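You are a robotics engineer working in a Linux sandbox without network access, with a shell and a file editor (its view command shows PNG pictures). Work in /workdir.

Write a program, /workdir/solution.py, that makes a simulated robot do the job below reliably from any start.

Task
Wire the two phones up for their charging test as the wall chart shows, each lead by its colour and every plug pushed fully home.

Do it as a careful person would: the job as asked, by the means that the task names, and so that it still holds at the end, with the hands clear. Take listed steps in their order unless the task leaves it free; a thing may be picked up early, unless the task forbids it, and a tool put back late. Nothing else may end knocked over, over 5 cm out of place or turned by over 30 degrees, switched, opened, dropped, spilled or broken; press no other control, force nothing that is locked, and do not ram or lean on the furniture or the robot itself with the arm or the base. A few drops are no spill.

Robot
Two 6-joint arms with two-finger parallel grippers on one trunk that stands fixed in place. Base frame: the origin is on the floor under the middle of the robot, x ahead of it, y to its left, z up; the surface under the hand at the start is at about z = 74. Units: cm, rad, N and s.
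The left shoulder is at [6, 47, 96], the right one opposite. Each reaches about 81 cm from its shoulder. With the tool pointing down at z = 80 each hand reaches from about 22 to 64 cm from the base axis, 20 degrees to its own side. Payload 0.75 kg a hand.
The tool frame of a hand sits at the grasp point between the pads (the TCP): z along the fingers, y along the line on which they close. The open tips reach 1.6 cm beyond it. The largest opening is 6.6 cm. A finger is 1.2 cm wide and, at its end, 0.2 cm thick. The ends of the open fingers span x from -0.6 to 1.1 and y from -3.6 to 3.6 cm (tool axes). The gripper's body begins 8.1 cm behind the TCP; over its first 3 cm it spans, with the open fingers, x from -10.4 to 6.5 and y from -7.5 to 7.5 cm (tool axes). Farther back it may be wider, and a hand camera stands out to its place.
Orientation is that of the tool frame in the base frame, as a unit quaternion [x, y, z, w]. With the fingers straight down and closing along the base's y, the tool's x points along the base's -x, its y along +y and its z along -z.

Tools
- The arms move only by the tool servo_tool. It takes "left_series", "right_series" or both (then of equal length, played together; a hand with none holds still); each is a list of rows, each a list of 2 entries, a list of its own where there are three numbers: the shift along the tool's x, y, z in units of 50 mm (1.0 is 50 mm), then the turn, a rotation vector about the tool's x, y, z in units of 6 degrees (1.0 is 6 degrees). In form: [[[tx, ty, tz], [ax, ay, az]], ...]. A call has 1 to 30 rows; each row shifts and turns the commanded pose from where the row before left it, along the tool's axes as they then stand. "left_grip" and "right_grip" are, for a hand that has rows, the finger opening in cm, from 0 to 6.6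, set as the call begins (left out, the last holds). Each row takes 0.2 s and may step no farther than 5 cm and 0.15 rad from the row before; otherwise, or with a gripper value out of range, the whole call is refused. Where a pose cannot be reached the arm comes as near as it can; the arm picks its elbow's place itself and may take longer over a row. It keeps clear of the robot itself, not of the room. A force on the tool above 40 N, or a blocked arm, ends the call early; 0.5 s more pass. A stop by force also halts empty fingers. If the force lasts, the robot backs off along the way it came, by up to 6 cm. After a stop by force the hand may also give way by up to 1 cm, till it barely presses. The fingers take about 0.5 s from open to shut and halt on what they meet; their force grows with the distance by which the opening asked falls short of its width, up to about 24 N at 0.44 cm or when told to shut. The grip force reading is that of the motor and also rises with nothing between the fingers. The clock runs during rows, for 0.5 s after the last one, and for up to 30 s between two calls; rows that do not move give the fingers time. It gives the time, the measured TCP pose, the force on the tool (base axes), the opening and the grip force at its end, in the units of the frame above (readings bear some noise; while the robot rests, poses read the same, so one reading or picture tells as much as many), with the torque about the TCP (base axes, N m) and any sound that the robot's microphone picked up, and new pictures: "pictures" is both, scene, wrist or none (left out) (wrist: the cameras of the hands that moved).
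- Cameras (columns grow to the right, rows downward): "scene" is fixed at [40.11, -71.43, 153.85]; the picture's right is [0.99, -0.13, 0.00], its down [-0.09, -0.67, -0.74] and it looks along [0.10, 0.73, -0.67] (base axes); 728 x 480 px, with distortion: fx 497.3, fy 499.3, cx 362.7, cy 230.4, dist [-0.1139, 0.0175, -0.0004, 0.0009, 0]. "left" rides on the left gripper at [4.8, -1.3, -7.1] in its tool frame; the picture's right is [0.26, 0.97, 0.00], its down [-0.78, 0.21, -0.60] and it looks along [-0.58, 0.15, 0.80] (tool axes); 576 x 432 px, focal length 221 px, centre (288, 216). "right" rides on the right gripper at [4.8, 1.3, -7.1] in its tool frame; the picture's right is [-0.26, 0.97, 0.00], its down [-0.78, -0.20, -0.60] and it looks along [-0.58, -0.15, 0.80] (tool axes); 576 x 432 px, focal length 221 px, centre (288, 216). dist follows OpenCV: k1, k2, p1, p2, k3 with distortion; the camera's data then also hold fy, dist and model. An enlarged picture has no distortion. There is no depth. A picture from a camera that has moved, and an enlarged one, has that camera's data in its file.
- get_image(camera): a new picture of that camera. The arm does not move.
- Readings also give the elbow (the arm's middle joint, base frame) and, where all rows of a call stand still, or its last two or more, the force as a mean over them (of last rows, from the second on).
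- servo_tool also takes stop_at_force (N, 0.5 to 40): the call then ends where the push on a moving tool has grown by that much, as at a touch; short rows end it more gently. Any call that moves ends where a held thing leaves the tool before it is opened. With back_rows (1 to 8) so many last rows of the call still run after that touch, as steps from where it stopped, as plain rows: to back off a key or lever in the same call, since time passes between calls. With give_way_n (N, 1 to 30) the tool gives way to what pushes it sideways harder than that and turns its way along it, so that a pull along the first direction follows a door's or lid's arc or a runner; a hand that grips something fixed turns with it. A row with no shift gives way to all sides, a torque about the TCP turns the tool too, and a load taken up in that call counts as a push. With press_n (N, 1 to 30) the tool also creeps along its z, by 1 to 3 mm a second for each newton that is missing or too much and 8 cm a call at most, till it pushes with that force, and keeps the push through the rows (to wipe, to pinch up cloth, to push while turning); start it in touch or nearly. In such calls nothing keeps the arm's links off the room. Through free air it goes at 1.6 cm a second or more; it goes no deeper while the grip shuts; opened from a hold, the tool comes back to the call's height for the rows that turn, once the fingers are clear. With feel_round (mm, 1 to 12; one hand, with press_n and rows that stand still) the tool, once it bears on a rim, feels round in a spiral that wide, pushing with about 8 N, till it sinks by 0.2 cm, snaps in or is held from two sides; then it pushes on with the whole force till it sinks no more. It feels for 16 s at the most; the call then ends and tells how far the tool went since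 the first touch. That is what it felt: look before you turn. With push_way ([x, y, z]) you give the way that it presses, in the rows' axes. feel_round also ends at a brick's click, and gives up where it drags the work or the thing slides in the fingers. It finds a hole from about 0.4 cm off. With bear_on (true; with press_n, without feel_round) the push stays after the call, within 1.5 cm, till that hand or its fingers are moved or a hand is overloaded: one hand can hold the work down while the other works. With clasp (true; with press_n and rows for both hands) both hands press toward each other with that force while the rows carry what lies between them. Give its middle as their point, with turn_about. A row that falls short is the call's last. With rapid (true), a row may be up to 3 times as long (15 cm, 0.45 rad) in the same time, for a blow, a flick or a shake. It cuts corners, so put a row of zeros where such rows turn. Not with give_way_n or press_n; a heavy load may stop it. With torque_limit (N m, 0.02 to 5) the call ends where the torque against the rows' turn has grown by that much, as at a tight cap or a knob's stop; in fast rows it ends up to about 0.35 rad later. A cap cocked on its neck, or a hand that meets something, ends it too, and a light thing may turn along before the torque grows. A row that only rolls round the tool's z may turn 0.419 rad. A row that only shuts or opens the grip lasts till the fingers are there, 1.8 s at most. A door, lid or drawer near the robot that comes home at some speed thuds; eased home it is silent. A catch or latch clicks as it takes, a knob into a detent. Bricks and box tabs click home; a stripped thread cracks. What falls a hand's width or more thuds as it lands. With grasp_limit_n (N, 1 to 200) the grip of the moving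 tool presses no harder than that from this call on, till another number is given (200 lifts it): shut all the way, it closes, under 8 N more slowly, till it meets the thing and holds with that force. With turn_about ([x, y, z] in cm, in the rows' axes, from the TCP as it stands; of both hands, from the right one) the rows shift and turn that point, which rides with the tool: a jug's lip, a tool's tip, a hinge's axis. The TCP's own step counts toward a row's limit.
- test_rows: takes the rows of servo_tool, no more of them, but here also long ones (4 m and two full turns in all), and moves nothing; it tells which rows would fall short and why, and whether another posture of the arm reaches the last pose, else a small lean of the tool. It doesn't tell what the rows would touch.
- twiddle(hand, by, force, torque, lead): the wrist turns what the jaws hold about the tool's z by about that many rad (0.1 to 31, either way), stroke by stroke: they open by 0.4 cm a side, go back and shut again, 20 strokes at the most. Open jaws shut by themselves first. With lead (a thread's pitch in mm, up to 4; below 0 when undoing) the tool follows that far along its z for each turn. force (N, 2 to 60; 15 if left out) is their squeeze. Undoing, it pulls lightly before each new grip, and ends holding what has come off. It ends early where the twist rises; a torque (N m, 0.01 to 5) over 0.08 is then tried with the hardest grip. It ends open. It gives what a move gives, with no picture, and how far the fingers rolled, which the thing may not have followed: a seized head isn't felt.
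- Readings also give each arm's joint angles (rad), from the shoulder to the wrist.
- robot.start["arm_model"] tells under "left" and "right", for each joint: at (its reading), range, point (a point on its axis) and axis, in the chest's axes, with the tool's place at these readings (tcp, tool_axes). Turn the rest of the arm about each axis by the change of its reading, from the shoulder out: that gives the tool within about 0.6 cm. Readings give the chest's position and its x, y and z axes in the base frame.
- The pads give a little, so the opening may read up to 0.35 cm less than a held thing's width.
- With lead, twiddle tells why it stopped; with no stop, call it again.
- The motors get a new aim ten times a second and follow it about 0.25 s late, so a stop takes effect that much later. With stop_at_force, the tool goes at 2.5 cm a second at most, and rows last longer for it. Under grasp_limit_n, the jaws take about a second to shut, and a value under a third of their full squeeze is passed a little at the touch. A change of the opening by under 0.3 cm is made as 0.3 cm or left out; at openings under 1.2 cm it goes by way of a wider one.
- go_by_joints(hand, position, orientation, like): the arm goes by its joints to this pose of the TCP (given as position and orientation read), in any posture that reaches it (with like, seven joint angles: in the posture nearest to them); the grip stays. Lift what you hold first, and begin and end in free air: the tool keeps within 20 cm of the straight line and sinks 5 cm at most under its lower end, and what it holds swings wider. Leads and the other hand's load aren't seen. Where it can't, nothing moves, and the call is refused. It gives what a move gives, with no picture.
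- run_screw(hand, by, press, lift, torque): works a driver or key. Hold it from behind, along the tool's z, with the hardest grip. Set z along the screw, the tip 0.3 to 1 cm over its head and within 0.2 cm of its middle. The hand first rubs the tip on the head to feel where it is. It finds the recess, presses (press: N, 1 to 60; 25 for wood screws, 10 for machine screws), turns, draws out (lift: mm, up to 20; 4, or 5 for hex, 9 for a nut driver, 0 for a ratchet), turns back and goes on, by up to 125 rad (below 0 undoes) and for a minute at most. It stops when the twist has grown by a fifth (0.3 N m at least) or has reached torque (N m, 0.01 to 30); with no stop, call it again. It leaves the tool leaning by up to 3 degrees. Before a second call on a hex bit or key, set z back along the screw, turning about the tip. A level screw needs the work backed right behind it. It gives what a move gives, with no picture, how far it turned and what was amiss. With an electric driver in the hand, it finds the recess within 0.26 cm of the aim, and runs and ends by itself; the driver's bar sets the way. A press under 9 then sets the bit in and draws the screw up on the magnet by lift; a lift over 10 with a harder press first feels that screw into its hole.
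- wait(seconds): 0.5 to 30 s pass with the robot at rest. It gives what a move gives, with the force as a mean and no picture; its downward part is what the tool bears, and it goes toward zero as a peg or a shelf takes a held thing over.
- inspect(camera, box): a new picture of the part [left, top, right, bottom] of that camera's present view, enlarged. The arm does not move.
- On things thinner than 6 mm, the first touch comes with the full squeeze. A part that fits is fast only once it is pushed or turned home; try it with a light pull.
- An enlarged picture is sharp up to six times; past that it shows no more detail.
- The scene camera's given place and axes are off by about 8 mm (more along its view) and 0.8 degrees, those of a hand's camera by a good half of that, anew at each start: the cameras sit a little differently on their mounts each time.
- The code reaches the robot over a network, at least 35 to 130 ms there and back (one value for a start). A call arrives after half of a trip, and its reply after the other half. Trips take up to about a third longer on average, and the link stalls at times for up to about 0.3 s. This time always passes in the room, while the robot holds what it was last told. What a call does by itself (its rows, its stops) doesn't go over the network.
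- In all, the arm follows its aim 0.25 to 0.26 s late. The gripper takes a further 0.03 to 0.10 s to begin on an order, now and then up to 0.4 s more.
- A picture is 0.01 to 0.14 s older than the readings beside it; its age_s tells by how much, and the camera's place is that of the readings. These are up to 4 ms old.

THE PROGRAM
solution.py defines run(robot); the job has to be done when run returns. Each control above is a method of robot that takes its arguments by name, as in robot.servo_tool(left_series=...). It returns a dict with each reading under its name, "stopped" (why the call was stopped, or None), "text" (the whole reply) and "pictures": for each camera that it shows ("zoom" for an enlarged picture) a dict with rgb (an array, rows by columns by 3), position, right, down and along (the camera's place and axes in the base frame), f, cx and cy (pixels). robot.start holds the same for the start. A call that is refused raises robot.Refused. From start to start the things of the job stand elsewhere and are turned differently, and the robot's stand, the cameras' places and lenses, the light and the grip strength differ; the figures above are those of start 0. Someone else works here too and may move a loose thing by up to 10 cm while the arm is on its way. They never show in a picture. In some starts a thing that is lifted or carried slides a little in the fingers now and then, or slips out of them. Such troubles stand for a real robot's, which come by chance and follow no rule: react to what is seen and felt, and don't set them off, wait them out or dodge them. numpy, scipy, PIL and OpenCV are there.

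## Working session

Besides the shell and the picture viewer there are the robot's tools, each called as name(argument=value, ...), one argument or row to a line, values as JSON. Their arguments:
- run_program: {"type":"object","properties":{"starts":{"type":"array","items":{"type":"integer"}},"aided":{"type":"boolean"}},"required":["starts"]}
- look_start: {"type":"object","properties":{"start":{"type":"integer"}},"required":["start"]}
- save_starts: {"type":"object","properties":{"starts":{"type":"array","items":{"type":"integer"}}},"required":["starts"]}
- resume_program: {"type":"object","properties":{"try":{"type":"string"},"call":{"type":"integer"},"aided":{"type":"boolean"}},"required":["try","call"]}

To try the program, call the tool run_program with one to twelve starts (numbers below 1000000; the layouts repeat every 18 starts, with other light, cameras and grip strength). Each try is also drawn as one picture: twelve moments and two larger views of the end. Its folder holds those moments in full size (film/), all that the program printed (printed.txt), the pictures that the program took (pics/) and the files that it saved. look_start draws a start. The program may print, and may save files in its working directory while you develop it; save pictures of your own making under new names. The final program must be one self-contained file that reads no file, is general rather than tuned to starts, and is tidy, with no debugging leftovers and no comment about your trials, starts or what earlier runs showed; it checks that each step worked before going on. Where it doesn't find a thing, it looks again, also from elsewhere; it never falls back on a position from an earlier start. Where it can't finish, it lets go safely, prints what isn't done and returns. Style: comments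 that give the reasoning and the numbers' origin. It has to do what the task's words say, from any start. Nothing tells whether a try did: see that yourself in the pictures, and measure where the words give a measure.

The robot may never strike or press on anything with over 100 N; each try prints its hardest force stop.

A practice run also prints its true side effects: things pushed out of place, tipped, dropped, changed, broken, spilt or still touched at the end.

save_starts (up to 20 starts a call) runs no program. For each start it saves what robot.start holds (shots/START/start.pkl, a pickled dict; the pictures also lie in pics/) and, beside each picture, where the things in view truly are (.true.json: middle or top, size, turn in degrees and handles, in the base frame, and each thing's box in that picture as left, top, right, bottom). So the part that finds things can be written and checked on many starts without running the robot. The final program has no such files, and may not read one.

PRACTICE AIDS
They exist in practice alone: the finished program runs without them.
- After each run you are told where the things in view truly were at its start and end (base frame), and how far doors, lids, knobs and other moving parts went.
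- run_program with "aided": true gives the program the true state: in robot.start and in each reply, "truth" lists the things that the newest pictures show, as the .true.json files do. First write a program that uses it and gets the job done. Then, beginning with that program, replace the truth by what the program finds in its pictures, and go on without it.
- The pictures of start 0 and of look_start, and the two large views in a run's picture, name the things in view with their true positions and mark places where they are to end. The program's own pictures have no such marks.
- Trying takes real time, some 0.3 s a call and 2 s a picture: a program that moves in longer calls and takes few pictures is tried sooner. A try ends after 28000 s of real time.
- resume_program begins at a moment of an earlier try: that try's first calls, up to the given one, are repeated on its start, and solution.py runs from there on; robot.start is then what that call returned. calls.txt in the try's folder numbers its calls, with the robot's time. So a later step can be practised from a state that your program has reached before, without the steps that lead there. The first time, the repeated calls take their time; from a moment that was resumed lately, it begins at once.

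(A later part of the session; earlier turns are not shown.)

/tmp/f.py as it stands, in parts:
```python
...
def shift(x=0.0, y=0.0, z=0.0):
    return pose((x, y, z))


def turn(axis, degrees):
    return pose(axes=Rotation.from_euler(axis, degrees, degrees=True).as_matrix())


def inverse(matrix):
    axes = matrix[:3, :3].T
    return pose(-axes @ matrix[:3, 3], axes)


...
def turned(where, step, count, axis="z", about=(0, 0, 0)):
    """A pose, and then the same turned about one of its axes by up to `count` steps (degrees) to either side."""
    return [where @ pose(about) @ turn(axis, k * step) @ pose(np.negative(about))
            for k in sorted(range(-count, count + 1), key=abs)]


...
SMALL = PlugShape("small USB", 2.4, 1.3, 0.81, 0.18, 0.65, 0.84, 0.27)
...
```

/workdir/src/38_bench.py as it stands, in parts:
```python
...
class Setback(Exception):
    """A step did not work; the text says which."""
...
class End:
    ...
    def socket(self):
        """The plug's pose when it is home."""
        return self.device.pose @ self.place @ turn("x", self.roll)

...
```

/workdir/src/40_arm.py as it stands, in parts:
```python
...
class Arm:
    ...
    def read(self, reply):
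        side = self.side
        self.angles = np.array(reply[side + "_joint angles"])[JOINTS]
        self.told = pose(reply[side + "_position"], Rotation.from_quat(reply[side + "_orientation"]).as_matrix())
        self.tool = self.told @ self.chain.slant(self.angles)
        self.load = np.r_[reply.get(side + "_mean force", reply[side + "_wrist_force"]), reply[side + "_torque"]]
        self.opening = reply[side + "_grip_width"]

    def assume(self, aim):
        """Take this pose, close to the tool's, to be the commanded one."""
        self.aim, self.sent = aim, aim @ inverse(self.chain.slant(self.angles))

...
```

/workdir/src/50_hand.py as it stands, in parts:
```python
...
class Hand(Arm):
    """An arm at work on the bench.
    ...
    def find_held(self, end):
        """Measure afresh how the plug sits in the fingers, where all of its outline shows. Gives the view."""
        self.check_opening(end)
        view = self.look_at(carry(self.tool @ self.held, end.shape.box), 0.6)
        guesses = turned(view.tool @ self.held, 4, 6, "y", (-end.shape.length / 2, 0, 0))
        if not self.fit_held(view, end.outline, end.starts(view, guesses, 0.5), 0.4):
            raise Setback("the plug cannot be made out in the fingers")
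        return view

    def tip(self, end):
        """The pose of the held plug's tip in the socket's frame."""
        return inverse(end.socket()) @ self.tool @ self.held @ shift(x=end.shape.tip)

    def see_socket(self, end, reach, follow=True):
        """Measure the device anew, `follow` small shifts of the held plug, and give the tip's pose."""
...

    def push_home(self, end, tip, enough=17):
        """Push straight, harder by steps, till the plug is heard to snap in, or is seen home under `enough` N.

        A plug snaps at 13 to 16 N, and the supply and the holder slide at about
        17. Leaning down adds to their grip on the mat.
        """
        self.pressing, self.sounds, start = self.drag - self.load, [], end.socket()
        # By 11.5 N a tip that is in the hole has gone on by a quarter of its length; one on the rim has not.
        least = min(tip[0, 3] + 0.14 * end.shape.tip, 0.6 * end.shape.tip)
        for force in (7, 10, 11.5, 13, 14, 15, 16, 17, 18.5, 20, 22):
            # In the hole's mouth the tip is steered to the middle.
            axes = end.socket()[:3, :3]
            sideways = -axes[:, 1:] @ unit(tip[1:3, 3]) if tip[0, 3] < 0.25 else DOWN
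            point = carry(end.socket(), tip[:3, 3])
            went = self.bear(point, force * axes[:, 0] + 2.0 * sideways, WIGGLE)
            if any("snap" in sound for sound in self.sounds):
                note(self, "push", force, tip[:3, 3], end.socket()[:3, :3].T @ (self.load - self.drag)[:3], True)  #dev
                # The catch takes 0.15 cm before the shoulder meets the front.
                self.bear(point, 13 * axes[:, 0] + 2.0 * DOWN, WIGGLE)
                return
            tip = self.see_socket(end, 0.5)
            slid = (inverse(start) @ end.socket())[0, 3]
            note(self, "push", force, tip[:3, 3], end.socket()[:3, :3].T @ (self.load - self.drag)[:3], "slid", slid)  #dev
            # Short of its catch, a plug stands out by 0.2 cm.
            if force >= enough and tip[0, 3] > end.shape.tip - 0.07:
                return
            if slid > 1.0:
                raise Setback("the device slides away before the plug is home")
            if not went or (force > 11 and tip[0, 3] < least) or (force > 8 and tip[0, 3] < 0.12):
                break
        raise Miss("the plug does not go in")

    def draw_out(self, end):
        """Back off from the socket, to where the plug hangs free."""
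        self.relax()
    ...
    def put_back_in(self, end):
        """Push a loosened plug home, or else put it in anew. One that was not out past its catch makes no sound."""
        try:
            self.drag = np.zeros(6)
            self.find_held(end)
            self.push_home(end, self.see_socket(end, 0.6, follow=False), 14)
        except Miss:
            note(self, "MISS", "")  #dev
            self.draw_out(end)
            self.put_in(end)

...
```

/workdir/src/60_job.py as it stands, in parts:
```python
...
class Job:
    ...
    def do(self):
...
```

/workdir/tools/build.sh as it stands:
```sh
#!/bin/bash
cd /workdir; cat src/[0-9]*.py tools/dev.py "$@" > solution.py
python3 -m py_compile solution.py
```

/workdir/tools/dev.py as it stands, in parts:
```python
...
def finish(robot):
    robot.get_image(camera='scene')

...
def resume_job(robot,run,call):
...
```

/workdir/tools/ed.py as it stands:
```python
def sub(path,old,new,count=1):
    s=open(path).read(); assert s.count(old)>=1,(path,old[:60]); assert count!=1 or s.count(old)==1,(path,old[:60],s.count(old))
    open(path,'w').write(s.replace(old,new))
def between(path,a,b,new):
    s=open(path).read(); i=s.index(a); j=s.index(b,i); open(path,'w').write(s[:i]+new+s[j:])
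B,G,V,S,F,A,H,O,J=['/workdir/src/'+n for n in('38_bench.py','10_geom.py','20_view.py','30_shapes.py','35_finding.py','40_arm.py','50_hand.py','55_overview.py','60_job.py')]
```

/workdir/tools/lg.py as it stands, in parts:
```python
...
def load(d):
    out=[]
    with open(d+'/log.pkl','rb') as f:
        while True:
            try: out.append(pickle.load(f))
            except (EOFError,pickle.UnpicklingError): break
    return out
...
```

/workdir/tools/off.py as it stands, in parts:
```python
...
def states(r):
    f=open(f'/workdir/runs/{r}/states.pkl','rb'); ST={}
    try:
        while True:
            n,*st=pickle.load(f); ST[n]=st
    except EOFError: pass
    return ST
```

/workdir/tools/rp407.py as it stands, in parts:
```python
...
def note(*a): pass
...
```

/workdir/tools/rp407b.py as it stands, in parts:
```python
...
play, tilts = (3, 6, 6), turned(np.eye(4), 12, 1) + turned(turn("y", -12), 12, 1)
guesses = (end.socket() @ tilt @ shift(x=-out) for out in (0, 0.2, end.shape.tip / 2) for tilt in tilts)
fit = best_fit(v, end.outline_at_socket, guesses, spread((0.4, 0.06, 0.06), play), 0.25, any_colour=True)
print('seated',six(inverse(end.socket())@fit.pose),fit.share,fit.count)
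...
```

```bash
cd /workdir && python3 - <<'PY'
exec(open('tools/ed.py').read())
sub(H,'''        guesses = turned(view.tool @ self.held, 4, 6, "y", (-end.shape.length / 2, 0, 0))
''','''        # Its cord's weight can pivot it tip up. Sought tip down as well, a groove in it could pass for its shoulder.
        middle = shift(x=-end.shape.length / 2)
        guesses = [view.tool @ self.held @ middle @ turn("y", degrees) @ inverse(middle)
                   for degrees in (0, -4, 4, -8, -12, -16, -20, -24)]
''')
sub(H,'''    def push_home(self, end, tip, enough=17):
        """Push straight, harder by steps, till the plug is heard to snap in, or is seen home under `enough` N.

        A plug snaps at 13 to 16 N, and the supply and the holder slide at about
        17. Leaning down adds to their grip on the mat.
        """
''','''    def push_home(self, end, tip, loosened=False):
        """Push straight, harder by steps, till the plug is heard to snap in.

        A plug snaps at 13 to 16 N, and the supply and the holder slide at about
        17. Leaning down adds to their grip on the mat. A `loosened` plug that
        was not out past its catch makes no sound; it has to be seen home.
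        """
''')
sub(H,'''            # Short of its catch, a plug stands out by 0.2 cm.
            if force >= enough and tip[0, 3] > end.shape.tip - 0.07:
                return
            if slid > 1.0:
                raise Setback("the device slides away before the plug is home")
            if not went or (force > 11 and tip[0, 3] < least) or (force > 8 and tip[0, 3] < 0.12):
                break
''','''            # Short of its catch, a plug stands out by 0.2 cm.
            deep = tip[0, 3] > end.shape.tip - 0.07
            if loosened and deep and force >= 14:
                return
            if slid > 1.0:
                raise Setback("the device slides away before the plug is home")
            stuck = (force > 11 and tip[0, 3] < least) or (force > 8 and tip[0, 3] < 0.12)
            # A tip that seems deep enough without a snap, or half a plug's width aside, may have passed the socket.
            if not went or stuck or (deep and force >= 17) or np.hypot(*tip[1:3, 3]) > 0.5:
                break
''')
sub(H,'''        """Push a loosened plug home, or else put it in anew. One that was not out past its catch makes no sound."""''',
'''        """Push a loosened plug home, or else put it in anew."""''')
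sub(H,'''self.see_socket(end, 0.6, follow=False), 14)''','''self.see_socket(end, 0.6, follow=False), loosened=True)''')
PY
grep -n "SMALL\b" src/30_shapes.py; sed -n 1,75p src/30_shapes.py; grep -n "def best_fit" -A16 src/20_view.py
```

```text
118:SMALL = PlugShape("small USB", 2.4, 1.3, 0.81, 0.18, 0.65, 0.84, 0.27)
# ---------------------------------------------------------------------------
# The shapes of the fingers, plugs and devices. The sizes were measured by
# fitting these same shapes to enlarged pictures from several sides.
# ---------------------------------------------------------------------------

TABLE = 74.0
CORD_WIDTH = 0.4
CORD_GAUGE = (0.2, 0.62)  # how wide a single cord reads in the fingers, which it may cross aslant
CORD_LENGTH = 37.0  # between the plugs' sleeves

# A finger in tool axes, y counted outward from the pad. Its end is an edge
# along x; from there it widens and leans outward up to a round knuckle.
FINGER_NEAR, FINGER_FAR = (0.78, 0.0, 1.6), (-0.19, -0.01, 1.59)
FINGER_OUTER, FINGER_BACK, FINGER_SIDE = (0.78, 0.23, 1.6), (-2.66, 0.69, -5.21), (1.82, 2.43, -3.51)
FINGER_BLADE = [FINGER_NEAR, FINGER_FAR, FINGER_OUTER, (-0.19, 0.23, 1.59), FINGER_BACK, FINGER_SIDE,
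                (2.12, 0.65, -3.41), (-2.66, 2.6, -5.21)]
FINGER_KNUCKLE = [(x, y, z) for y in (0.78, 2.55) for x, z in
                  [(-2.7, -8.0), (-2.7, -5.3), *((1.6 + 1.23 * np.sin(angle), 1.23 * np.cos(angle) - 5.17)
                                                 for angle in np.linspace(0, np.pi, 9))]]


def hull(corners):
    """The face planes of a convex solid."""
    return np.unique(ConvexHull(corners).equations.round(6), axis=0)


def box_solid(low, high):
    return np.c_[np.vstack([np.eye(3), -np.eye(3)]), np.r_[np.negative(high), low]]


FINGER_SOLIDS = {side: [hull(np.multiply(corners, (1, side, 1))) for corners in (FINGER_BLADE, FINGER_KNUCKLE)]
                 for side in (-1, 1)}


def finger_outline(opening):
    """The straight edges of both fingers near their ends, in tool axes."""
    pieces = []
    for side in (-1, 1):
        for start, end, count, span in ((FINGER_OUTER, FINGER_SIDE, 14, (0.04, 0.6)),
                                        (FINGER_FAR, FINGER_NEAR, 6, (0.2, 0.8)),
                                        (FINGER_BACK, FINGER_FAR, 18, (0.35, 0.96))):
            start, end = (np.multiply(np.add(p, (0, opening / 2, 0)), (1, side, 1)) for p in (start, end))
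            piece = line(start, end, count, DARKER, "finger", span)
            piece.tangents = piece.tangents * -side
            pieces.append(piece)
    return sum(pieces[1:], pieces[0])


def rounded_section(x, width, height, radius):
    angles = (np.repeat(np.arange(4), 4) + np.tile(np.linspace(0, 1, 4), 4)) * np.pi / 2
    corners = np.repeat([(1, 1), (-1, 1), (-1, -1), (1, -1)], 4, axis=0)
    middle = corners * (width / 2 - radius, height / 2 - radius)
    return np.c_[np.full(16, x), middle + radius * np.c_[np.cos(angles), np.sin(angles)]]


class PlugShape:
    """A plug: a rounded body, a metal tip before it and a sleeve on the cord behind.

    Its frame lies in the middle of the shoulder, which meets the device when
    the plug is home; x points to the tip and y along the body's width.
    """

    SLEEVE = 0.9
    BEVEL = 0.04

    def __init__(self, name, length, width, height, radius, tip, tip_width, tip_height):
        self.name, self.length, self.width, self.height, self.tip = name, length, width, height, tip
        self.round = tip_width == tip_height
        # How wide it reads in the fingers. A cord that is caught as well, if only in a rounded corner, adds 0.05 cm.
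        self.gauge = (width - 0.2, width + 0.045)
        edge = self.BEVEL
        body = [rounded_section(x, width - 2 * less, height - 2 * less, radius - less)
                for x, less in ((0, edge), (-edge, 0), (edge - length, 0), (-length, edge))]
        metal = [rounded_section(x, tip_width - less, tip_height - less,
                                 0.499 * (tip_width - less) if self.round else 0.01)
230:def best_fit(view, outline_of, starts, deviation, reach, any_colour=False):
231-    """The best of the fits from several poses, the likeliest first. One that is plainly right ends the search."""
232-    best = None
233-    for start in starts:
234-        fit = fit_outline(view, outline_of, start, deviation, reach, any_colour)
235-        if best is None or fit.share > best.share + 0.04:
236-            best = fit
237-        if best.share > 0.9:
238-            break
239-    return best
240-
241-
242-def miss_rates(view, where, points, normals):
243-    """How fast each point moves along its normal (px) as the thing shifts and turns."""
244-    local = inverse(view.camera) @ where
245-    seen = carry(local, points)
246-    depth = np.maximum(seen[:, 2:], 0.1)
```

```bash
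cd /workdir && python3 - <<'PY'
exec(open('tools/ed.py').read())
sub(H,'''        guesses = (end.socket() @ tilt @ shift(x=-out) for out in (0, 0.2, end.shape.tip / 2) for tilt in tilts)
''','''        guesses = [end.socket() @ tilt @ shift(x=-out) for out in (0, 0.2, end.shape.tip / 2) for tilt in tilts]
        if end.shape is SMALL:
            # A phone is so thin that a plug can rest on its edge, which looks much the same from above.
            guesses.append(end.socket() @ shift(z=0.7) @ turn("y", -22))
''')
PY
cat > exp12.py <<'E'
def run(robot):
    robot,job=resume_job(robot,'061_start14407',CALL)
    for e in job.ends: e.snagged=False; e.fumbles=0
    for h in job.hands: h.assume(h.tool)
    job.do(); finish(robot)
E
python3 - <<'PY'
import pickle
f=open('/workdir/runs/061_start14407/states.pkl','rb'); ns=[]
while True:
    try: n,*st=pickle.load(f)
    except EOFError: break
    ns.append(n); last=st
print(ns[-5:], last[1]); print([ (h['side'],h['parked'],h['held'] is None) for h in last[0]])
PY
tail -5 runs/061_start14407/calls.txt; tail -3 runs/059_start14407/calls.txt; tail -25 runs/061_start14407/notes.txt | cut -c1-150
```

```text
[535, 536, 537, 538, 539] [(True, -30, 'left', 46, 0, np.False_), (True, 0, 'left', 52, 0, np.False_), (True, 0, 'left', 52, 0, np.False_), (True, -15, 'left', 46, 0, np.False_), (True, 0, 'right', 46, 1, np.False_), (True, 0, 'right', 76, 0, np.False_), (True, 0, 'right', 40, 0, np.False_), (True, 0, 'right', 58, 1, np.False_)]
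[('left', True, True), ('right', True, True)]
536 825.2 s inspect
537 825.5 s inspect
538 827.5 s servo_tool
539 830.7 s servo_tool
540 830.8 s get_image
531 816.5 s inspect
532 818.5 s servo_tool
533 821.7 s servo_tool
475 R plug [ 40.15 -39.03  74.57] [  0.1  -0.7 -51.8] off [-0.15 -0.18  0.16] 1.0 93
477 R plug [ 40.11 -39.01  74.58] [  0.1  -0.5 -51.8] off [-0.04  0.03  0.01] 0.95 86
477 R take [ 0.05 -0.01  2.42] [ 0.05 -0.01  2.42] [ 0.1  0.1 -0. ] [-2.87 -1.83  1.88]
479 R plug [ 40.12 -39.02  74.57] [ -0.1  -0.4 -51.7] off [ 0.01 -0.01 -0.01] 0.97 83
479 R take [0.13 0.07 0.06] [0.13 0.06 0.06] [-0.1 -0.1 -0.4] [-2.31 -1.84  2.29]
484 R tip [-5.4  -0.34  6.39] [-1.   0.9 -0.9] (0.97, 67)
488 R tip [-2.96 -0.18 -0.29] [-0.8  0.1 -0.7] (0.98, 53)
490 R tip [-0.96 -0.08  0.25] [-0.1 -0.   0.4] (0.98, 48)
492 R tip [-0.6  -0.28  0.23] [0.2 0.2 0.1] (0.98, 46)
494 R tip [0.18 0.07 0.01] [-0.   1.2  0.5] (0.97, 38)
494 R SWEEP 0 [ 0.59 -0.8 ] [0.18 0.07 0.01] [-9.58 -3.48  5.89]
496 R tip [ 0.25 -0.01  0.  ] [-0.4  1.5  1. ] (0.97, 39)
496 R push 7 [ 0.25 -0.01  0.  ] [-5.2   3.01 -0.88] slid 0.0
498 R tip [ 0.43 -0.04 -0.02] [-0.   1.6  0.4] (0.97, 38)
498 R push 10 [ 0.43 -0.04 -0.02] [-12.53  -3.09   3.06] slid 0.01
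   [499] ['heard: snap']
499 R push 11.5 [ 0.43 -0.04 -0.02] [-4.99  2.67 -3.02] True
508 R SEATED blue small USB plug into holder blue phone [ 0.01  0.   -0.  ] [ 1.  -0.1 -2.2] 1.0 65 (0.98, 53)
512 R SEATED white small USB plug into holder white phone [0.   0.   0.01] [ 0.2  1.9 -0. ] 1.0 59 (0.87, 55)
516 R SEATED blue wide USB plug into meter OUT B [0.01 0.03 0.05] [ 0.5 -2.7  0.4] 1.0 91 (0.99, 80)
520 R SEATED white wide USB plug into meter OUT A [-0.06  0.01  0.07] [-0.  -1.7  1. ] 1.0 87 (0.99, 104)
525 L SEATED red banana plug into meter PLUS [ 0.03  0.02 -0.01] [ 1.7 -0.3 -0.3] 1.0 53 (0.99, 124)
529 L SEATED black banana plug into meter MINUS [ 0.02  0.02 -0.02] [ 1.  -0.3  0.1] 0.97 62 (0.97, 110)
533 L SEATED red banana plug into supply PLUS [ 0.11  0.01 -0.04] [-0.8 -0.5  0.1] 0.92 61 (0.97, 97)
537 L SEATED black banana plug into supply MINUS [ 0.1   0.03 -0.02] [ 0.6 -0.5  0.5] 0.89 58 (0.99, 92)
```

```bash
cd /workdir && cat > exp12.py <<'E'
def run(robot):
    robot,job=resume_job(robot,'061_start14407',539)
    job.do(); finish(robot)
E
bash tools/build.sh exp12.py
```

```text
(no output)
```

resume_program(
  try="059_start14407",
  call=533,
)

```text
start 14407: the program ran to its end; ended at 953 s after 107 calls; force stops 0; side effects: none; picture: runs/062_start14407/film.png
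truly, at the start (base frame, cm): red lead middle [32.0, -6.8, 74.3]; red banana plug middle [43.3, -1.9, 74.5], turned -90.0 degrees; red banana plug middle [44.3, -9.8, 74.5], turned -85.0 degrees; black lead middle [30.2, 11.9, 74.3]; black banana plug middle [42.4, 14.3, 74.5], turned -98.0 degrees; black banana plug middle [41.4, 6.4, 74.5], turned -98.0 degrees; blue lead middle [25.8, -8.0, 74.3]; blue wide usb plug middle [38.1, -7.2, 74.5], turned -106.0 degrees; blue small usb plug middle [35.6, -14.7, 74.4], turned -102.0 degrees; white lead middle [30.9, -25.2, 74.2]; white wide usb plug middle [42.9, -23.6, 74.5], turned -102.0 degrees; white small usb plug middle [41.2, -31.5, 74.4], turned -102.0 degrees; bench supply middle [60.5, 14.4, 81.5], turned -92.0 degrees; charge meter middle [58.1, -4.5, 78.8], turned -87.0 degrees; phone holder middle [57.5, -29.4, 76.3], turned -92.0 degrees
truly, at the end (base frame, cm): red lead middle [38.4, 4.7, 76.2]; red banana plug middle [49.8, 11.9, 78.0], turned -92.0 degrees; red banana plug middle [49.9, -1.9, 78.0], turned -87.0 degrees; black lead middle [38.6, 10.6, 76.0]; black banana plug middle [50.0, 17.9, 78.0], turned -92.0 degrees; black banana plug middle [49.6, 2.6, 78.0], turned -87.0 degrees; blue lead middle [39.1, -23.1, 76.0]; blue wide usb plug middle [50.1, -12.5, 78.0], turned -85.0 degrees; blue small usb plug middle [48.4, -34.6, 78.0], turned -94.0 degrees; white lead middle [38.6, -15.0, 76.1]; white wide usb plug middle [49.9, -7.8, 78.0], turned -86.0 degrees; white small usb plug middle [48.8, -23.6, 78.1], turned -91.0 degrees; phone holder middle [57.6, -29.4, 76.3], turned -92.0 degrees
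```

```bash
cd /workdir && cut -c1-150 runs/062_start14407/notes.txt | head -70; cat runs/062_start14407/printed.txt
```

```text
3 R SEATED blue small USB plug into holder blue phone [-0.02 -0.01  0.  ] [-0.4  0.5 -2.2] 1.0 69 (1.0, 53)
7 R SEATED white small USB plug into holder white phone [-0.13  0.21  0.64] [  1.4 -19.9   2.2] 1.0 68 (0.85, 53)
11 R SEATED white small USB plug into holder white phone [-0.13  0.21  0.64] [  1.4 -20.2   2.3] 1.0 72 (0.86, 51)
14 R take [-1.35  0.01  1.99] [-1.35  0.03  1.99] [0.1 0.1 0.8] [-2.88 -2.    1.78]
16 R take [ 0.1  -0.16  0.03] [ 0.1  -0.17  0.03] [ 0.1 -0.1 -0.2] [-2.94 -2.02  2.07]
18 R held change [-0.06 -0.16  0.64] [  0.4 -21.9  -0.4] 0.96 55 1.19
19 R tip [ 0.4  -0.18  0.91] [  0.5 -21.9  -0.3] (0.97, 36)
21 R tip [ 0.48 -0.2   0.92] [  0.2 -21.9  -0.2] (0.97, 38)
21 R push 7 [ 0.48 -0.2   0.92] [-7.97 -0.55  2.6 ] slid 0.02
21 R MISS 
26 R tip [-2.41 -0.1   0.03] [ 0.1 -1.2  0. ] (1.0, 56)
28 R tip [-0.81 -0.11  0.23] [ 0.1 -0.   0.1] (0.96, 50)
30 R tip [-0.66 -0.18  0.03] [ 0.1 -0.2 -0.1] (0.96, 50)
32 R tip [-0.4  -0.15  0.26] [-0.4 -0.   0.1] (0.95, 42)
34 R tip [ 0.15  0.07 -0.02] [-0.7  1.1  0.5] (0.93, 40)
34 R SWEEP 0 [ 0.61 -0.8 ] [ 0.15  0.07 -0.02] [-4.74 -0.74 -0.08]
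36 R tip [ 0.31  0.05 -0.04] [-0.3  1.4  0.8] (1.0, 41)
36 R push 7 [ 0.31  0.05 -0.04] [-4.25  3.32  1.07] slid 0.03
38 R tip [ 0.38  0.   -0.01] [-0.3  1.5  1.4] (1.0, 40)
38 R push 10 [ 0.38  0.   -0.01] [-11.35  -1.5    1.06] slid 0.05
40 R tip [ 0.41 -0.01 -0.04] [-0.4  1.6  1.8] (0.98, 40)
40 R push 11.5 [ 0.41 -0.01 -0.04] [-8.44  1.17  2.51] slid 0.06
   [41] ['heard: snap']
41 R push 13 [ 0.41 -0.01 -0.04] [-10.24   1.48  -2.46] True
50 R SEATED blue wide USB plug into meter OUT B [0.   0.02 0.03] [ 0.7 -3.2  1.8] 1.0 90 (0.99, 76)
54 R SEATED white wide USB plug into meter OUT A [-0.09  0.01  0.09] [-0.8 -2.1  0.7] 1.0 87 (0.99, 109)
59 L SEATED red banana plug into meter PLUS [ 0.    0.01 -0.01] [ 0.2 -0.2 -0.4] 1.0 52 (0.98, 123)
63 L SEATED black banana plug into meter MINUS [-0.01  0.02 -0.01] [ 1.1 -0.2 -0.1] 0.97 62 (0.97, 111)
67 L SEATED red banana plug into supply PLUS [ 0.13  0.02 -0.04] [-0.5 -0.5  0.3] 0.97 64 (0.98, 97)
71 L SEATED black banana plug into supply MINUS [ 0.08  0.01 -0.03] [ 0.1 -0.5  0.4] 0.94 62 (0.98, 94)
75 L SEATED red banana plug into meter PLUS [ 0.01  0.02 -0.02] [ 1.4 -0.4 -0.2] 1.0 57 (0.98, 127)
79 L SEATED black banana plug into meter MINUS [-0.    0.02 -0.01] [ 1.1 -0.2 -0.1] 0.98 63 (0.97, 108)
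83 L SEATED red banana plug into supply PLUS [ 0.13  0.02 -0.04] [-0.7 -0.3  0.2] 0.95 63 (1.0, 98)
87 L SEATED black banana plug into supply MINUS [ 0.09  0.02 -0.04] [-0.6 -0.9  0.4] 0.92 61 (0.99, 92)
92 R SEATED blue small USB plug into holder blue phone [-0.   -0.01 -0.01] [ 0.6 -0.3 -2. ] 1.0 66 (1.0, 54)
96 R SEATED white small USB plug into holder white phone [ 0.02  0.01 -0.  ] [-0.4  1.9  0.3] 1.0 59 (0.87, 55)
100 R SEATED blue wide USB plug into meter OUT B [0.   0.02 0.03] [ 0.7 -3.   1.9] 1.0 89 (0.99, 78)
104 R SEATED white wide USB plug into meter OUT A [-0.08  0.01  0.08] [-0.2 -2.2  0.9] 1.0 87 (0.99, 103)
```

```bash
cd /workdir && cat > exp13.py <<'E'
_ph=Hand.push_home
MUTED=set()
class Deaf(list):
    def __iadd__(self,o): return self
_bear=Hand.bear
def bear(self,*a,**k):
    r=_bear(self,*a,**k)
    if getattr(self,'deaf',False):
        if any('snap' in s for s in self.sounds): note(self,'MUTED snap'); MUTED.add(self.deaf_end)
        self.sounds=[]
    return r
def ph(self,end,*a,**k):
    self.deaf=end not in MUTED; self.deaf_end=end
    try: return _ph(self,end,*a,**k)
    finally: self.deaf=False
Hand.bear=bear; Hand.push_home=ph
E
bash tools/build.sh exp13.py
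```

```text
(no output)
```

run_program(
  starts=[14402,14405,14413],
)

```text
start 14402: the program crashed; ended at 135 s after 90 calls; force stops 0; side effects: ct meter is still touched; ct blue lead a is still touched; picture: runs/063_start14402/film.png
truly, at the start (base frame, cm): red lead middle [29.6, 0.0, 74.3]; red banana plug middle [41.8, -2.6, 74.5], turned -121.0 degrees; red banana plug middle [37.7, -9.5, 74.5], turned -121.0 degrees; black lead middle [34.0, 10.6, 74.3]; black banana plug middle [46.4, 11.9, 74.5], turned -103.0 degrees; black banana plug middle [44.7, 4.1, 74.5], turned -103.0 degrees; blue lead middle [27.1, -17.4, 74.2]; blue wide usb plug middle [39.0, -15.1, 74.5], turned -99.0 degrees; blue small usb plug middle [37.8, -23.0, 74.4], turned -99.0 degrees; white lead middle [30.0, -33.2, 74.2]; white wide usb plug middle [41.6, -29.6, 74.5], turned -92.0 degrees; white small usb plug middle [41.3, -37.6, 74.4], turned -92.0 degrees; charge meter middle [58.0, -9.5, 78.8], turned -90.0 degrees; bench supply middle [63.8, 11.0, 81.5], turned -77.0 degrees; phone holder middle [61.3, -33.0, 76.3], turned -98.0 degrees
truly, at the end (base frame, cm): red lead middle [29.6, 0.0, 74.3]; red banana plug middle [41.8, -2.6, 74.5], turned -121.0 degrees; black lead middle [34.0, 10.6, 74.3]; black banana plug middle [46.4, 11.9, 74.5], turned -103.0 degrees; black banana plug middle [44.7, 4.1, 74.5], turned -103.0 degrees; blue lead middle [34.8, -15.1, 75.3]; blue wide usb plug middle [49.0, -17.0, 78.1], turned -90.0 degrees; blue small usb plug middle [38.9, -24.5, 74.4], turned -122.0 degrees; white lead middle [30.0, -33.2, 74.2]; charge meter middle [58.0, -9.5, 78.8], turned -90.0 degrees; bench supply middle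 [63.8, 11.0, 81.5], turned -77.0 degrees; phone holder middle [61.3, -33.0, 76.3], turned -98.0 degrees
odule '<run_path>' failed

During handling of the above exception, another exception occurred:

Traceback (most recent call last):
  File "solution.py", line 2366, in run
    Job(robot).do()
    ~~~~~~~~~~~~~^^
  File "solution.py", line 2348, in do
    self.attempt(self.step)
    ~~~~~~~~~~~~^^^^^^^^^^^
  File "solution.py", line 2334, in attempt
    return action(*arguments)
  File "solution.py", line 2304, in step
    self.connect(min(pair, key=overview.leeway), overview)
    ~~~~~~~~~~~~^^^^^^^^^^^^^^^^^^^^^^^^^^^^^^^^^^^^^^^^^^
  File "solution.py", line 2278, in connect
    return self.plug_in(hand, end, overview)
           ~~~~~~~~~~~~^^^^^^^^^^^^^^^^^^^^^
  File "solution.py", line 2219, in plug_in
    hand.put_down(end, next((place for place in overview.spots_for(end, 0)
    ~~~~~~~~~~~~~^^^^^^^^^^^^^^^^^^^^^^^^^^^^^^^^^^^^^^^^^^^^^^^^^^^^^^^^^
  File "solution.py", line 1618, in put_down
    self.let_go(end)
    ~~~~~~~~~~~^^^^^
  File "solution.py", line 1603, in let_go
    self.play([], grip=end.shape.width + 2.4, rest=3)
    ~~~~~~~~~^^^^^^^^^^^^^^^^^^^^^^^^^^^^^^^^^^^^^^^^
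  File "solution.py", line 1089, in play
    reply = self.robot.servo_tool(**{self.side + "_series": rows[first:first + 30]}, **options)
  File "solution.py", line 2386, in call
    dump_state(self.n)
    ~~~~~~~~~~^^^^^^^^
  File "solution.py", line 2445, in dump_state
    pickle.dump((n,[dict({k:v for k,v in h.__dict__.items() if k not in('robot','chain','reply','twin','devices')},offsets=h.chain.offsets) for h in JOB.hands],
    ~~~~~~~~~~~^^^^^^^^^^^^^^^^^^^^^^^^^^^^^^^^^^^^^^^^^^^^^^^^^^^^^^^^^^^^^^^^^^^^^^^^^^^^^^^^^^^^^^^^^^^^^^^^^^^^^^^^^^^^^^^^^^^^^^^^^^^^^^^^^^^^^^^^^^^^^^^^^
_pickle.PicklingError: Can't pickle <class '<run_path>.End'>: import of module '<run_path>' failed

start 14405: the program crashed; ended at 124 s after 82 calls; force stops 0; side effects: ct meter is still touched; ct blue lead a is still touched; picture: runs/063_start14405/film.png
truly, at the start (base frame, cm): red lead middle [28.8, 14.1, 74.3]; red banana plug middle [39.1, 21.0, 74.5], turned -75.0 degrees; red banana plug middle [41.2, 13.3, 74.5], turned -75.0 degrees; black lead middle [33.6, 30.5, 74.3]; black banana plug middle [44.6, 36.5, 74.5], turned -80.0 degrees; black banana plug middle [45.9, 28.6, 74.5], turned -80.0 degrees; blue lead middle [32.0, -8.5, 74.2]; blue wide usb plug middle [41.5, -0.9, 74.5], turned -71.0 degrees; blue small usb plug middle [44.1, -8.4, 74.4], turned -73.0 degrees; white lead middle [30.0, -14.2, 74.4]; white wide usb plug middle [41.9, -13.2, 74.5], turned -102.0 degrees; white small usb plug middle [40.4, -20.3, 74.4], turned -102.0 degrees; phone holder middle [58.1, -13.2, 76.3], turned -91.0 degrees; charge meter middle [58.0, 10.5, 78.8], turned -90.0 degrees; bench supply middle [66.0, 31.9, 81.5], turned -72.0 degrees
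truly, at the end (base frame, cm): red lead middle [28.8, 14.1, 74.3]; red banana plug middle [39.1, 21.0, 74.5], turned -75.0 degrees; red banana plug middle [41.2, 13.3, 74.5], turned -75.0 degrees; black lead middle [33.6, 30.5, 74.3]; black banana plug middle [44.6, 36.5, 74.5], turned -80.0 degrees; black banana plug middle [45.9, 28.6, 74.5], turned -80.0 degrees; blue lead middle [35.7, -0.7, 75.2]; blue wide usb plug middle [48.9, 3.1, 78.1], turned -90.0 degrees; blue small usb plug middle [44.6, -8.4, 74.4], turned -99.0 degrees; white lead middle [30.0, -13.8, 74.2]; white wide usb plug middle [41.7, -12.9, 74.5], turned -110.0 degrees; white small usb plug middle [40.4, -20.3, 74.4], turned -102.0 degrees; charge meter middle [58.0, 10.5, 78.8], turned -90.0 degrees; phone holder middle [58.1, -13.2, 76.3], turned -91.0 degrees; bench supply middle [66.0, 31.9, 81.5], turned -72.0 degrees
odule '<run_path>' failed

During handling of the above exception, another exception occurred:

Traceback (most recent call last):
  File "solution.py", line 2366, in run
    Job(robot).do()
    ~~~~~~~~~~~~~^^
  File "solution.py", line 2348, in do
    self.attempt(self.step)
    ~~~~~~~~~~~~^^^^^^^^^^^
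  File "solution.py", line 2334, in attempt
    return action(*arguments)
  File "solution.py", line 2304, in step
    self.connect(min(pair, key=overview.leeway), overview)
    ~~~~~~~~~~~~^^^^^^^^^^^^^^^^^^^^^^^^^^^^^^^^^^^^^^^^^^
  File "solution.py", line 2278, in connect
    return self.plug_in(hand, end, overview)
           ~~~~~~~~~~~~^^^^^^^^^^^^^^^^^^^^^
  File "solution.py", line 2219, in plug_in
    hand.put_down(end, next((place for place in overview.spots_for(end, 0)
    ~~~~~~~~~~~~~^^^^^^^^^^^^^^^^^^^^^^^^^^^^^^^^^^^^^^^^^^^^^^^^^^^^^^^^^
  File "solution.py", line 1618, in put_down
    self.let_go(end)
    ~~~~~~~~~~~^^^^^
  File "solution.py", line 1603, in let_go
    self.play([], grip=end.shape.width + 2.4, rest=3)
    ~~~~~~~~~^^^^^^^^^^^^^^^^^^^^^^^^^^^^^^^^^^^^^^^^
  File "solution.py", line 1089, in play
    reply = self.robot.servo_tool(**{self.side + "_series": rows[first:first + 30]}, **options)
  File "solution.py", line 2386, in call
    dump_state(self.n)
    ~~~~~~~~~~^^^^^^^^
  File "solution.py", line 2445, in dump_state
    pickle.dump((n,[dict({k:v for k,v in h.__dict__.items() if k not in('robot','chain','reply','twin','devices')},offsets=h.chain.offsets) for h in JOB.hands],
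    ~~~~~~~~~~~^^^^^^^^^^^^^^^^^^^^^^^^^^^^^^^^^^^^^^^^^^^^^^^^^^^^^^^^^^^^^^^^^^^^^^^^^^^^^^^^^^^^^^^^^^^^^^^^^^^^^^^^^^^^^^^^^^^^^^^^^^^^^^^^^^^^^^^^^^^^^^^^^
_pickle.PicklingError: Can't pickle <class '<run_path>.End'>: import of module '<run_path>' failed

start 14413: the program crashed; ended at 187 s after 116 calls; force stops 0; side effects: ct meter is still touched; ct black lead b is still touched; picture: runs/063_start14413/film.png
truly, at the start (base frame, cm): red lead middle [31.0, -2.3, 74.3]; red banana plug middle [42.2, 3.4, 74.5], turned -82.0 degrees; red banana plug middle [43.2, -4.4, 74.5], turned -80.0 degrees; black lead middle [31.0, 24.7, 74.3]; black banana plug middle [42.8, 28.7, 74.5], turned -90.0 degrees; black banana plug middle [42.8, 20.7, 74.5], turned -90.0 degrees; blue lead middle [27.5, -11.9, 74.3]; blue wide usb plug middle [38.3, -3.9, 74.5], turned -62.0 degrees; blue small usb plug middle [38.0, -12.1, 74.4], turned -68.0 degrees; white lead middle [30.3, -25.1, 74.2]; white wide usb plug middle [42.4, -25.8, 74.5], turned -113.0 degrees; white small usb plug middle [39.3, -33.2, 74.4], turned -113.0 degrees; charge meter middle [58.0, 0.5, 78.8], turned -90.0 degrees; bench supply middle [65.9, 19.6, 81.5], turned -86.0 degrees
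truly, at the end (base frame, cm): red lead middle [31.0, -2.8, 74.3]; red banana plug middle [42.2, 3.4, 74.5], turned -82.0 degrees; red banana plug middle [42.9, -4.6, 74.5], turned -72.0 degrees; black lead middle [35.6, 15.2, 75.2]; black banana plug middle [43.0, 28.7, 74.5], turned -54.0 degrees; black banana plug middle [48.7, 8.0, 78.1], turned -90.0 degrees; blue lead middle [28.0, -11.1, 74.4]; blue wide usb plug middle [40.3, -7.9, 74.5], turned -90.0 degrees; blue small usb plug middle [38.1, -12.1, 74.4], turned -67.0 degrees; white lead middle [30.3, -25.1, 74.2]; white wide usb plug middle [42.4, -25.8, 74.5], turned -113.0 degrees; white small usb plug middle [39.3, -33.2, 74.4], turned -113.0 degrees; charge meter middle [58.0, 0.5, 78.8], turned -90.0 degrees; bench supply middle [65.9, 19.6, 81.5], turned -86.0 degrees; phone holder middle [56.7, -23.3, 76.3], turned -91.0 degrees
odule '<run_path>' failed

During handling of the above exception, another exception occurred:

Traceback (most recent call last):
  File "solution.py", line 2366, in run
    Job(robot).do()
    ~~~~~~~~~~~~~^^
  File "solution.py", line 2348, in do
    self.attempt(self.step)
    ~~~~~~~~~~~~^^^^^^^^^^^
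  File "solution.py", line 2334, in attempt
    return action(*arguments)
  File "solution.py", line 2304, in step
    self.connect(min(pair, key=overview.leeway), overview)
    ~~~~~~~~~~~~^^^^^^^^^^^^^^^^^^^^^^^^^^^^^^^^^^^^^^^^^^
  File "solution.py", line 2278, in connect
    return self.plug_in(hand, end, overview)
           ~~~~~~~~~~~~^^^^^^^^^^^^^^^^^^^^^
  File "solution.py", line 2219, in plug_in
    hand.put_down(end, next((place for place in overview.spots_for(end, 0)
    ~~~~~~~~~~~~~^^^^^^^^^^^^^^^^^^^^^^^^^^^^^^^^^^^^^^^^^^^^^^^^^^^^^^^^^
  File "solution.py", line 1618, in put_down
    self.let_go(end)
    ~~~~~~~~~~~^^^^^
  File "solution.py", line 1603, in let_go
    self.play([], grip=end.shape.width + 2.4, rest=3)
    ~~~~~~~~~^^^^^^^^^^^^^^^^^^^^^^^^^^^^^^^^^^^^^^^^
  File "solution.py", line 1089, in play
    reply = self.robot.servo_tool(**{self.side + "_series": rows[first:first + 30]}, **options)
  File "solution.py", line 2386, in call
    dump_state(self.n)
    ~~~~~~~~~~^^^^^^^^
  File "solution.py", line 2445, in dump_state
    pickle.dump((n,[dict({k:v for k,v in h.__dict__.items() if k not in('robot','chain','reply','twin','devices')},offsets=h.chain.offsets) for h in JOB.hands],
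    ~~~~~~~~~~~^^^^^^^^^^^^^^^^^^^^^^^^^^^^^^^^^^^^^^^^^^^^^^^^^^^^^^^^^^^^^^^^^^^^^^^^^^^^^^^^^^^^^^^^^^^^^^^^^^^^^^^^^^^^^^^^^^^^^^^^^^^^^^^^^^^^^^^^^^^^^^^^^
_pickle.PicklingError: Can't pickle <class '<run_path>.End'>: import of module '<run_path>' failed
```

```bash
cd /workdir && cat > exp13.py <<'E'
_ph=Hand.push_home
MUTED=set(); DEAF=[None]
_bear=Hand.bear
def bear(self,*a,**k):
    r=_bear(self,*a,**k)
    if DEAF[0] is not None:
        if any('snap' in s for s in self.sounds): note(self,'MUTED snap'); MUTED.add(DEAF[0])
        self.sounds=[]
    return r
def ph(self,end,*a,**k):
    DEAF[0]=None if str(end) in MUTED else str(end)
    try: return _ph(self,end,*a,**k)
    finally: DEAF[0]=None
Hand.bear=bear; Hand.push_home=ph
E
bash tools/build.sh exp13.py
```

```text
(no output)
```

run_program(
  starts=[14402,14413],
)

```text
start 14402: the program ran to its end; ended at 1291 s after 878 calls; force stops 0; side effects: none; picture: runs/064_start14402/film.png
truly, at the start (base frame, cm): red lead middle [29.6, 0.0, 74.3]; red banana plug middle [41.8, -2.6, 74.5], turned -121.0 degrees; red banana plug middle [37.7, -9.5, 74.5], turned -121.0 degrees; black lead middle [34.0, 10.6, 74.3]; black banana plug middle [46.4, 11.9, 74.5], turned -103.0 degrees; black banana plug middle [44.7, 4.1, 74.5], turned -103.0 degrees; blue lead middle [27.1, -17.4, 74.2]; blue wide usb plug middle [39.0, -15.1, 74.5], turned -99.0 degrees; blue small usb plug middle [37.8, -23.0, 74.4], turned -99.0 degrees; white lead middle [30.0, -33.2, 74.2]; white wide usb plug middle [41.6, -29.6, 74.5], turned -92.0 degrees; white small usb plug middle [41.3, -37.6, 74.4], turned -92.0 degrees; charge meter middle [58.0, -9.5, 78.8], turned -90.0 degrees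; bench supply middle [63.8, 11.0, 81.5], turned -77.0 degrees; phone holder middle [61.3, -33.0, 76.3], turned -98.0 degrees
truly, at the end (base frame, cm): red lead middle [40.9, -0.5, 76.1]; red banana plug middle [54.1, 5.7, 78.0], turned -77.0 degrees; red banana plug middle [50.3, -6.7, 78.0], turned -88.0 degrees; black lead middle [40.1, 4.4, 76.1]; black banana plug middle [52.8, 11.5, 78.0], turned -77.0 degrees; black banana plug middle [50.1, -2.2, 78.0], turned -88.0 degrees; blue lead middle [40.7, -27.5, 76.0]; blue wide usb plug middle [50.5, -17.3, 78.0], turned -85.0 degrees; blue small usb plug middle [51.9, -37.3, 78.0], turned -98.0 degrees; white lead middle [40.9, -20.0, 76.2]; white wide usb plug middle [50.3, -12.6, 78.0], turned -86.0 degrees; white small usb plug middle [53.4, -26.4, 78.1], turned -98.0 degrees; phone holder middle [61.5, -33.1, 76.3], turned -98.0 degrees

start 14413: the program ran to its end; ended at 1144 s after 759 calls; force stops 0; side effects: none; picture: runs/064_start14413/film.png
truly, at the start (base frame, cm): red lead middle [31.0, -2.3, 74.3]; red banana plug middle [42.2, 3.4, 74.5], turned -82.0 degrees; red banana plug middle [43.2, -4.4, 74.5], turned -80.0 degrees; black lead middle [31.0, 24.7, 74.3]; black banana plug middle [42.8, 28.7, 74.5], turned -90.0 degrees; black banana plug middle [42.8, 20.7, 74.5], turned -90.0 degrees; blue lead middle [27.5, -11.9, 74.3]; blue wide usb plug middle [38.3, -3.9, 74.5], turned -62.0 degrees; blue small usb plug middle [38.0, -12.1, 74.4], turned -68.0 degrees; white lead middle [30.3, -25.1, 74.2]; white wide usb plug middle [42.4, -25.8, 74.5], turned -113.0 degrees; white small usb plug middle [39.3, -33.2, 74.4], turned -113.0 degrees; charge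 meter middle [58.0, 0.5, 78.8], turned -90.0 degrees; bench supply middle [65.9, 19.6, 81.5], turned -86.0 degrees
truly, at the end (base frame, cm): red lead middle [41.6, 11.3, 76.3]; red banana plug middle [55.6, 15.8, 78.0], turned -86.0 degrees; red banana plug middle [50.0, 3.5, 78.0], turned -90.0 degrees; black lead middle [41.4, 16.1, 76.0]; black banana plug middle [55.2, 21.8, 78.0], turned -86.0 degrees; black banana plug middle [50.0, 8.0, 78.0], turned -90.0 degrees; blue lead middle [38.5, -17.3, 76.0]; blue wide usb plug middle [49.7, -7.0, 78.0], turned -90.0 degrees; blue small usb plug middle [47.7, -28.6, 78.0], turned -92.0 degrees; white lead middle [38.1, -8.8, 76.0]; white wide usb plug middle [49.7, -2.3, 78.0], turned -90.0 degrees; white small usb plug middle [47.9, -17.6, 78.0], turned -91.0 degrees; phone holder middle [56.7, -23.3, 76.3], turned -91.0 degrees
```

```bash
cd /workdir; uptime; for d in runs/05[89]_* runs/06[0-4]_*; do echo $d $(stat -c '%w' $d | cut -c12-19) $(ls -l --time-style=+%H:%M:%S $d/calls.txt | awk '{print $6}') $(wc -l < $d/calls.txt); done; ps aux --sort=-%cpu | head -5
```

```text
 10:05:59 up 21:14,  0 users,  load average: 0.07, 0.06, 0.08
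runs/058_start12606 07:28:20 00:00:00 552
runs/058_start12608 07:29:05 00:00:00 509
runs/058_start12609 07:28:30 00:00:00 505
runs/058_start12610 07:29:12 00:00:00 576
runs/058_start12611 07:29:07 00:00:00 489
runs/058_start12612 07:27:49 00:00:00 613
runs/058_start12613 07:28:30 00:00:00 548
runs/058_start12614 07:28:27 00:00:00 594
runs/058_start12615 07:27:49 00:00:00 564
runs/058_start12616 07:27:47 00:00:00 559
runs/058_start12617 07:27:50 00:00:00 560
runs/058_start12624 07:29:13 00:00:00 555
runs/059_start14400 07:51:08 00:00:00 534
runs/059_start14401 07:51:06 00:00:00 582
runs/059_start14402 07:51:07 00:00:00 557
runs/059_start14403 07:51:38 00:00:00 517
runs/059_start14404 07:51:36 00:00:00 515
runs/059_start14405 07:52:02 00:00:00 503
runs/059_start14406 07:51:08 00:00:00 544
runs/059_start14407 07:51:37 00:00:00 533
runs/059_start14408 07:51:39 00:00:00 479
runs/060_start14409 08:13:42 00:00:00 566
runs/060_start14410 08:13:42 00:00:00 574
runs/060_start14411 08:13:41 00:00:00 475
runs/060_start14412 08:14:08 00:00:00 573
runs/060_start14413 08:14:05 00:00:00 525
runs/060_start14414 08:13:42 00:00:00 555
runs/060_start14415 08:14:09 00:00:00 650
runs/060_start14416 08:14:34 00:00:00 548
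runs/060_start14417 08:14:07 00:00:00 521
runs/061_start14407 08:37:16 00:00:00 540
runs/062_start14407 09:09:16 00:00:00 640
runs/063_start14402 09:24:29 00:00:00 90
runs/063_start14405 09:24:18 00:00:00 82
runs/063_start14413 09:24:29 00:00:00 116
runs/064_start14402 09:27:53 00:00:00 878
runs/064_start14413 09:27:54 00:00:00 759
USER       PID %CPU %MEM    VSZ   RSS TTY      STAT START   TIME COMMAND
agent    22325  3.3  0.0   5792  3032 ?        S    10:05   0:00 bash /dev/fd/3
root         1  0.6  0.3  69204 15900 ?        S<Ll Dec25   8:48 /process_api --firecracker-init --addr 0.0.0.0:2024 --max-ws-buffer-size 32768 --block-local-connections --log-vsock-port 5002 --control-vsock-port 5001 --listen-vsock-port 2024 --tcp-readiness-only --auth-required
root      4625  0.5  0.0      0     0 ?        I    Dec25   5:52 [kdamond.0]
```

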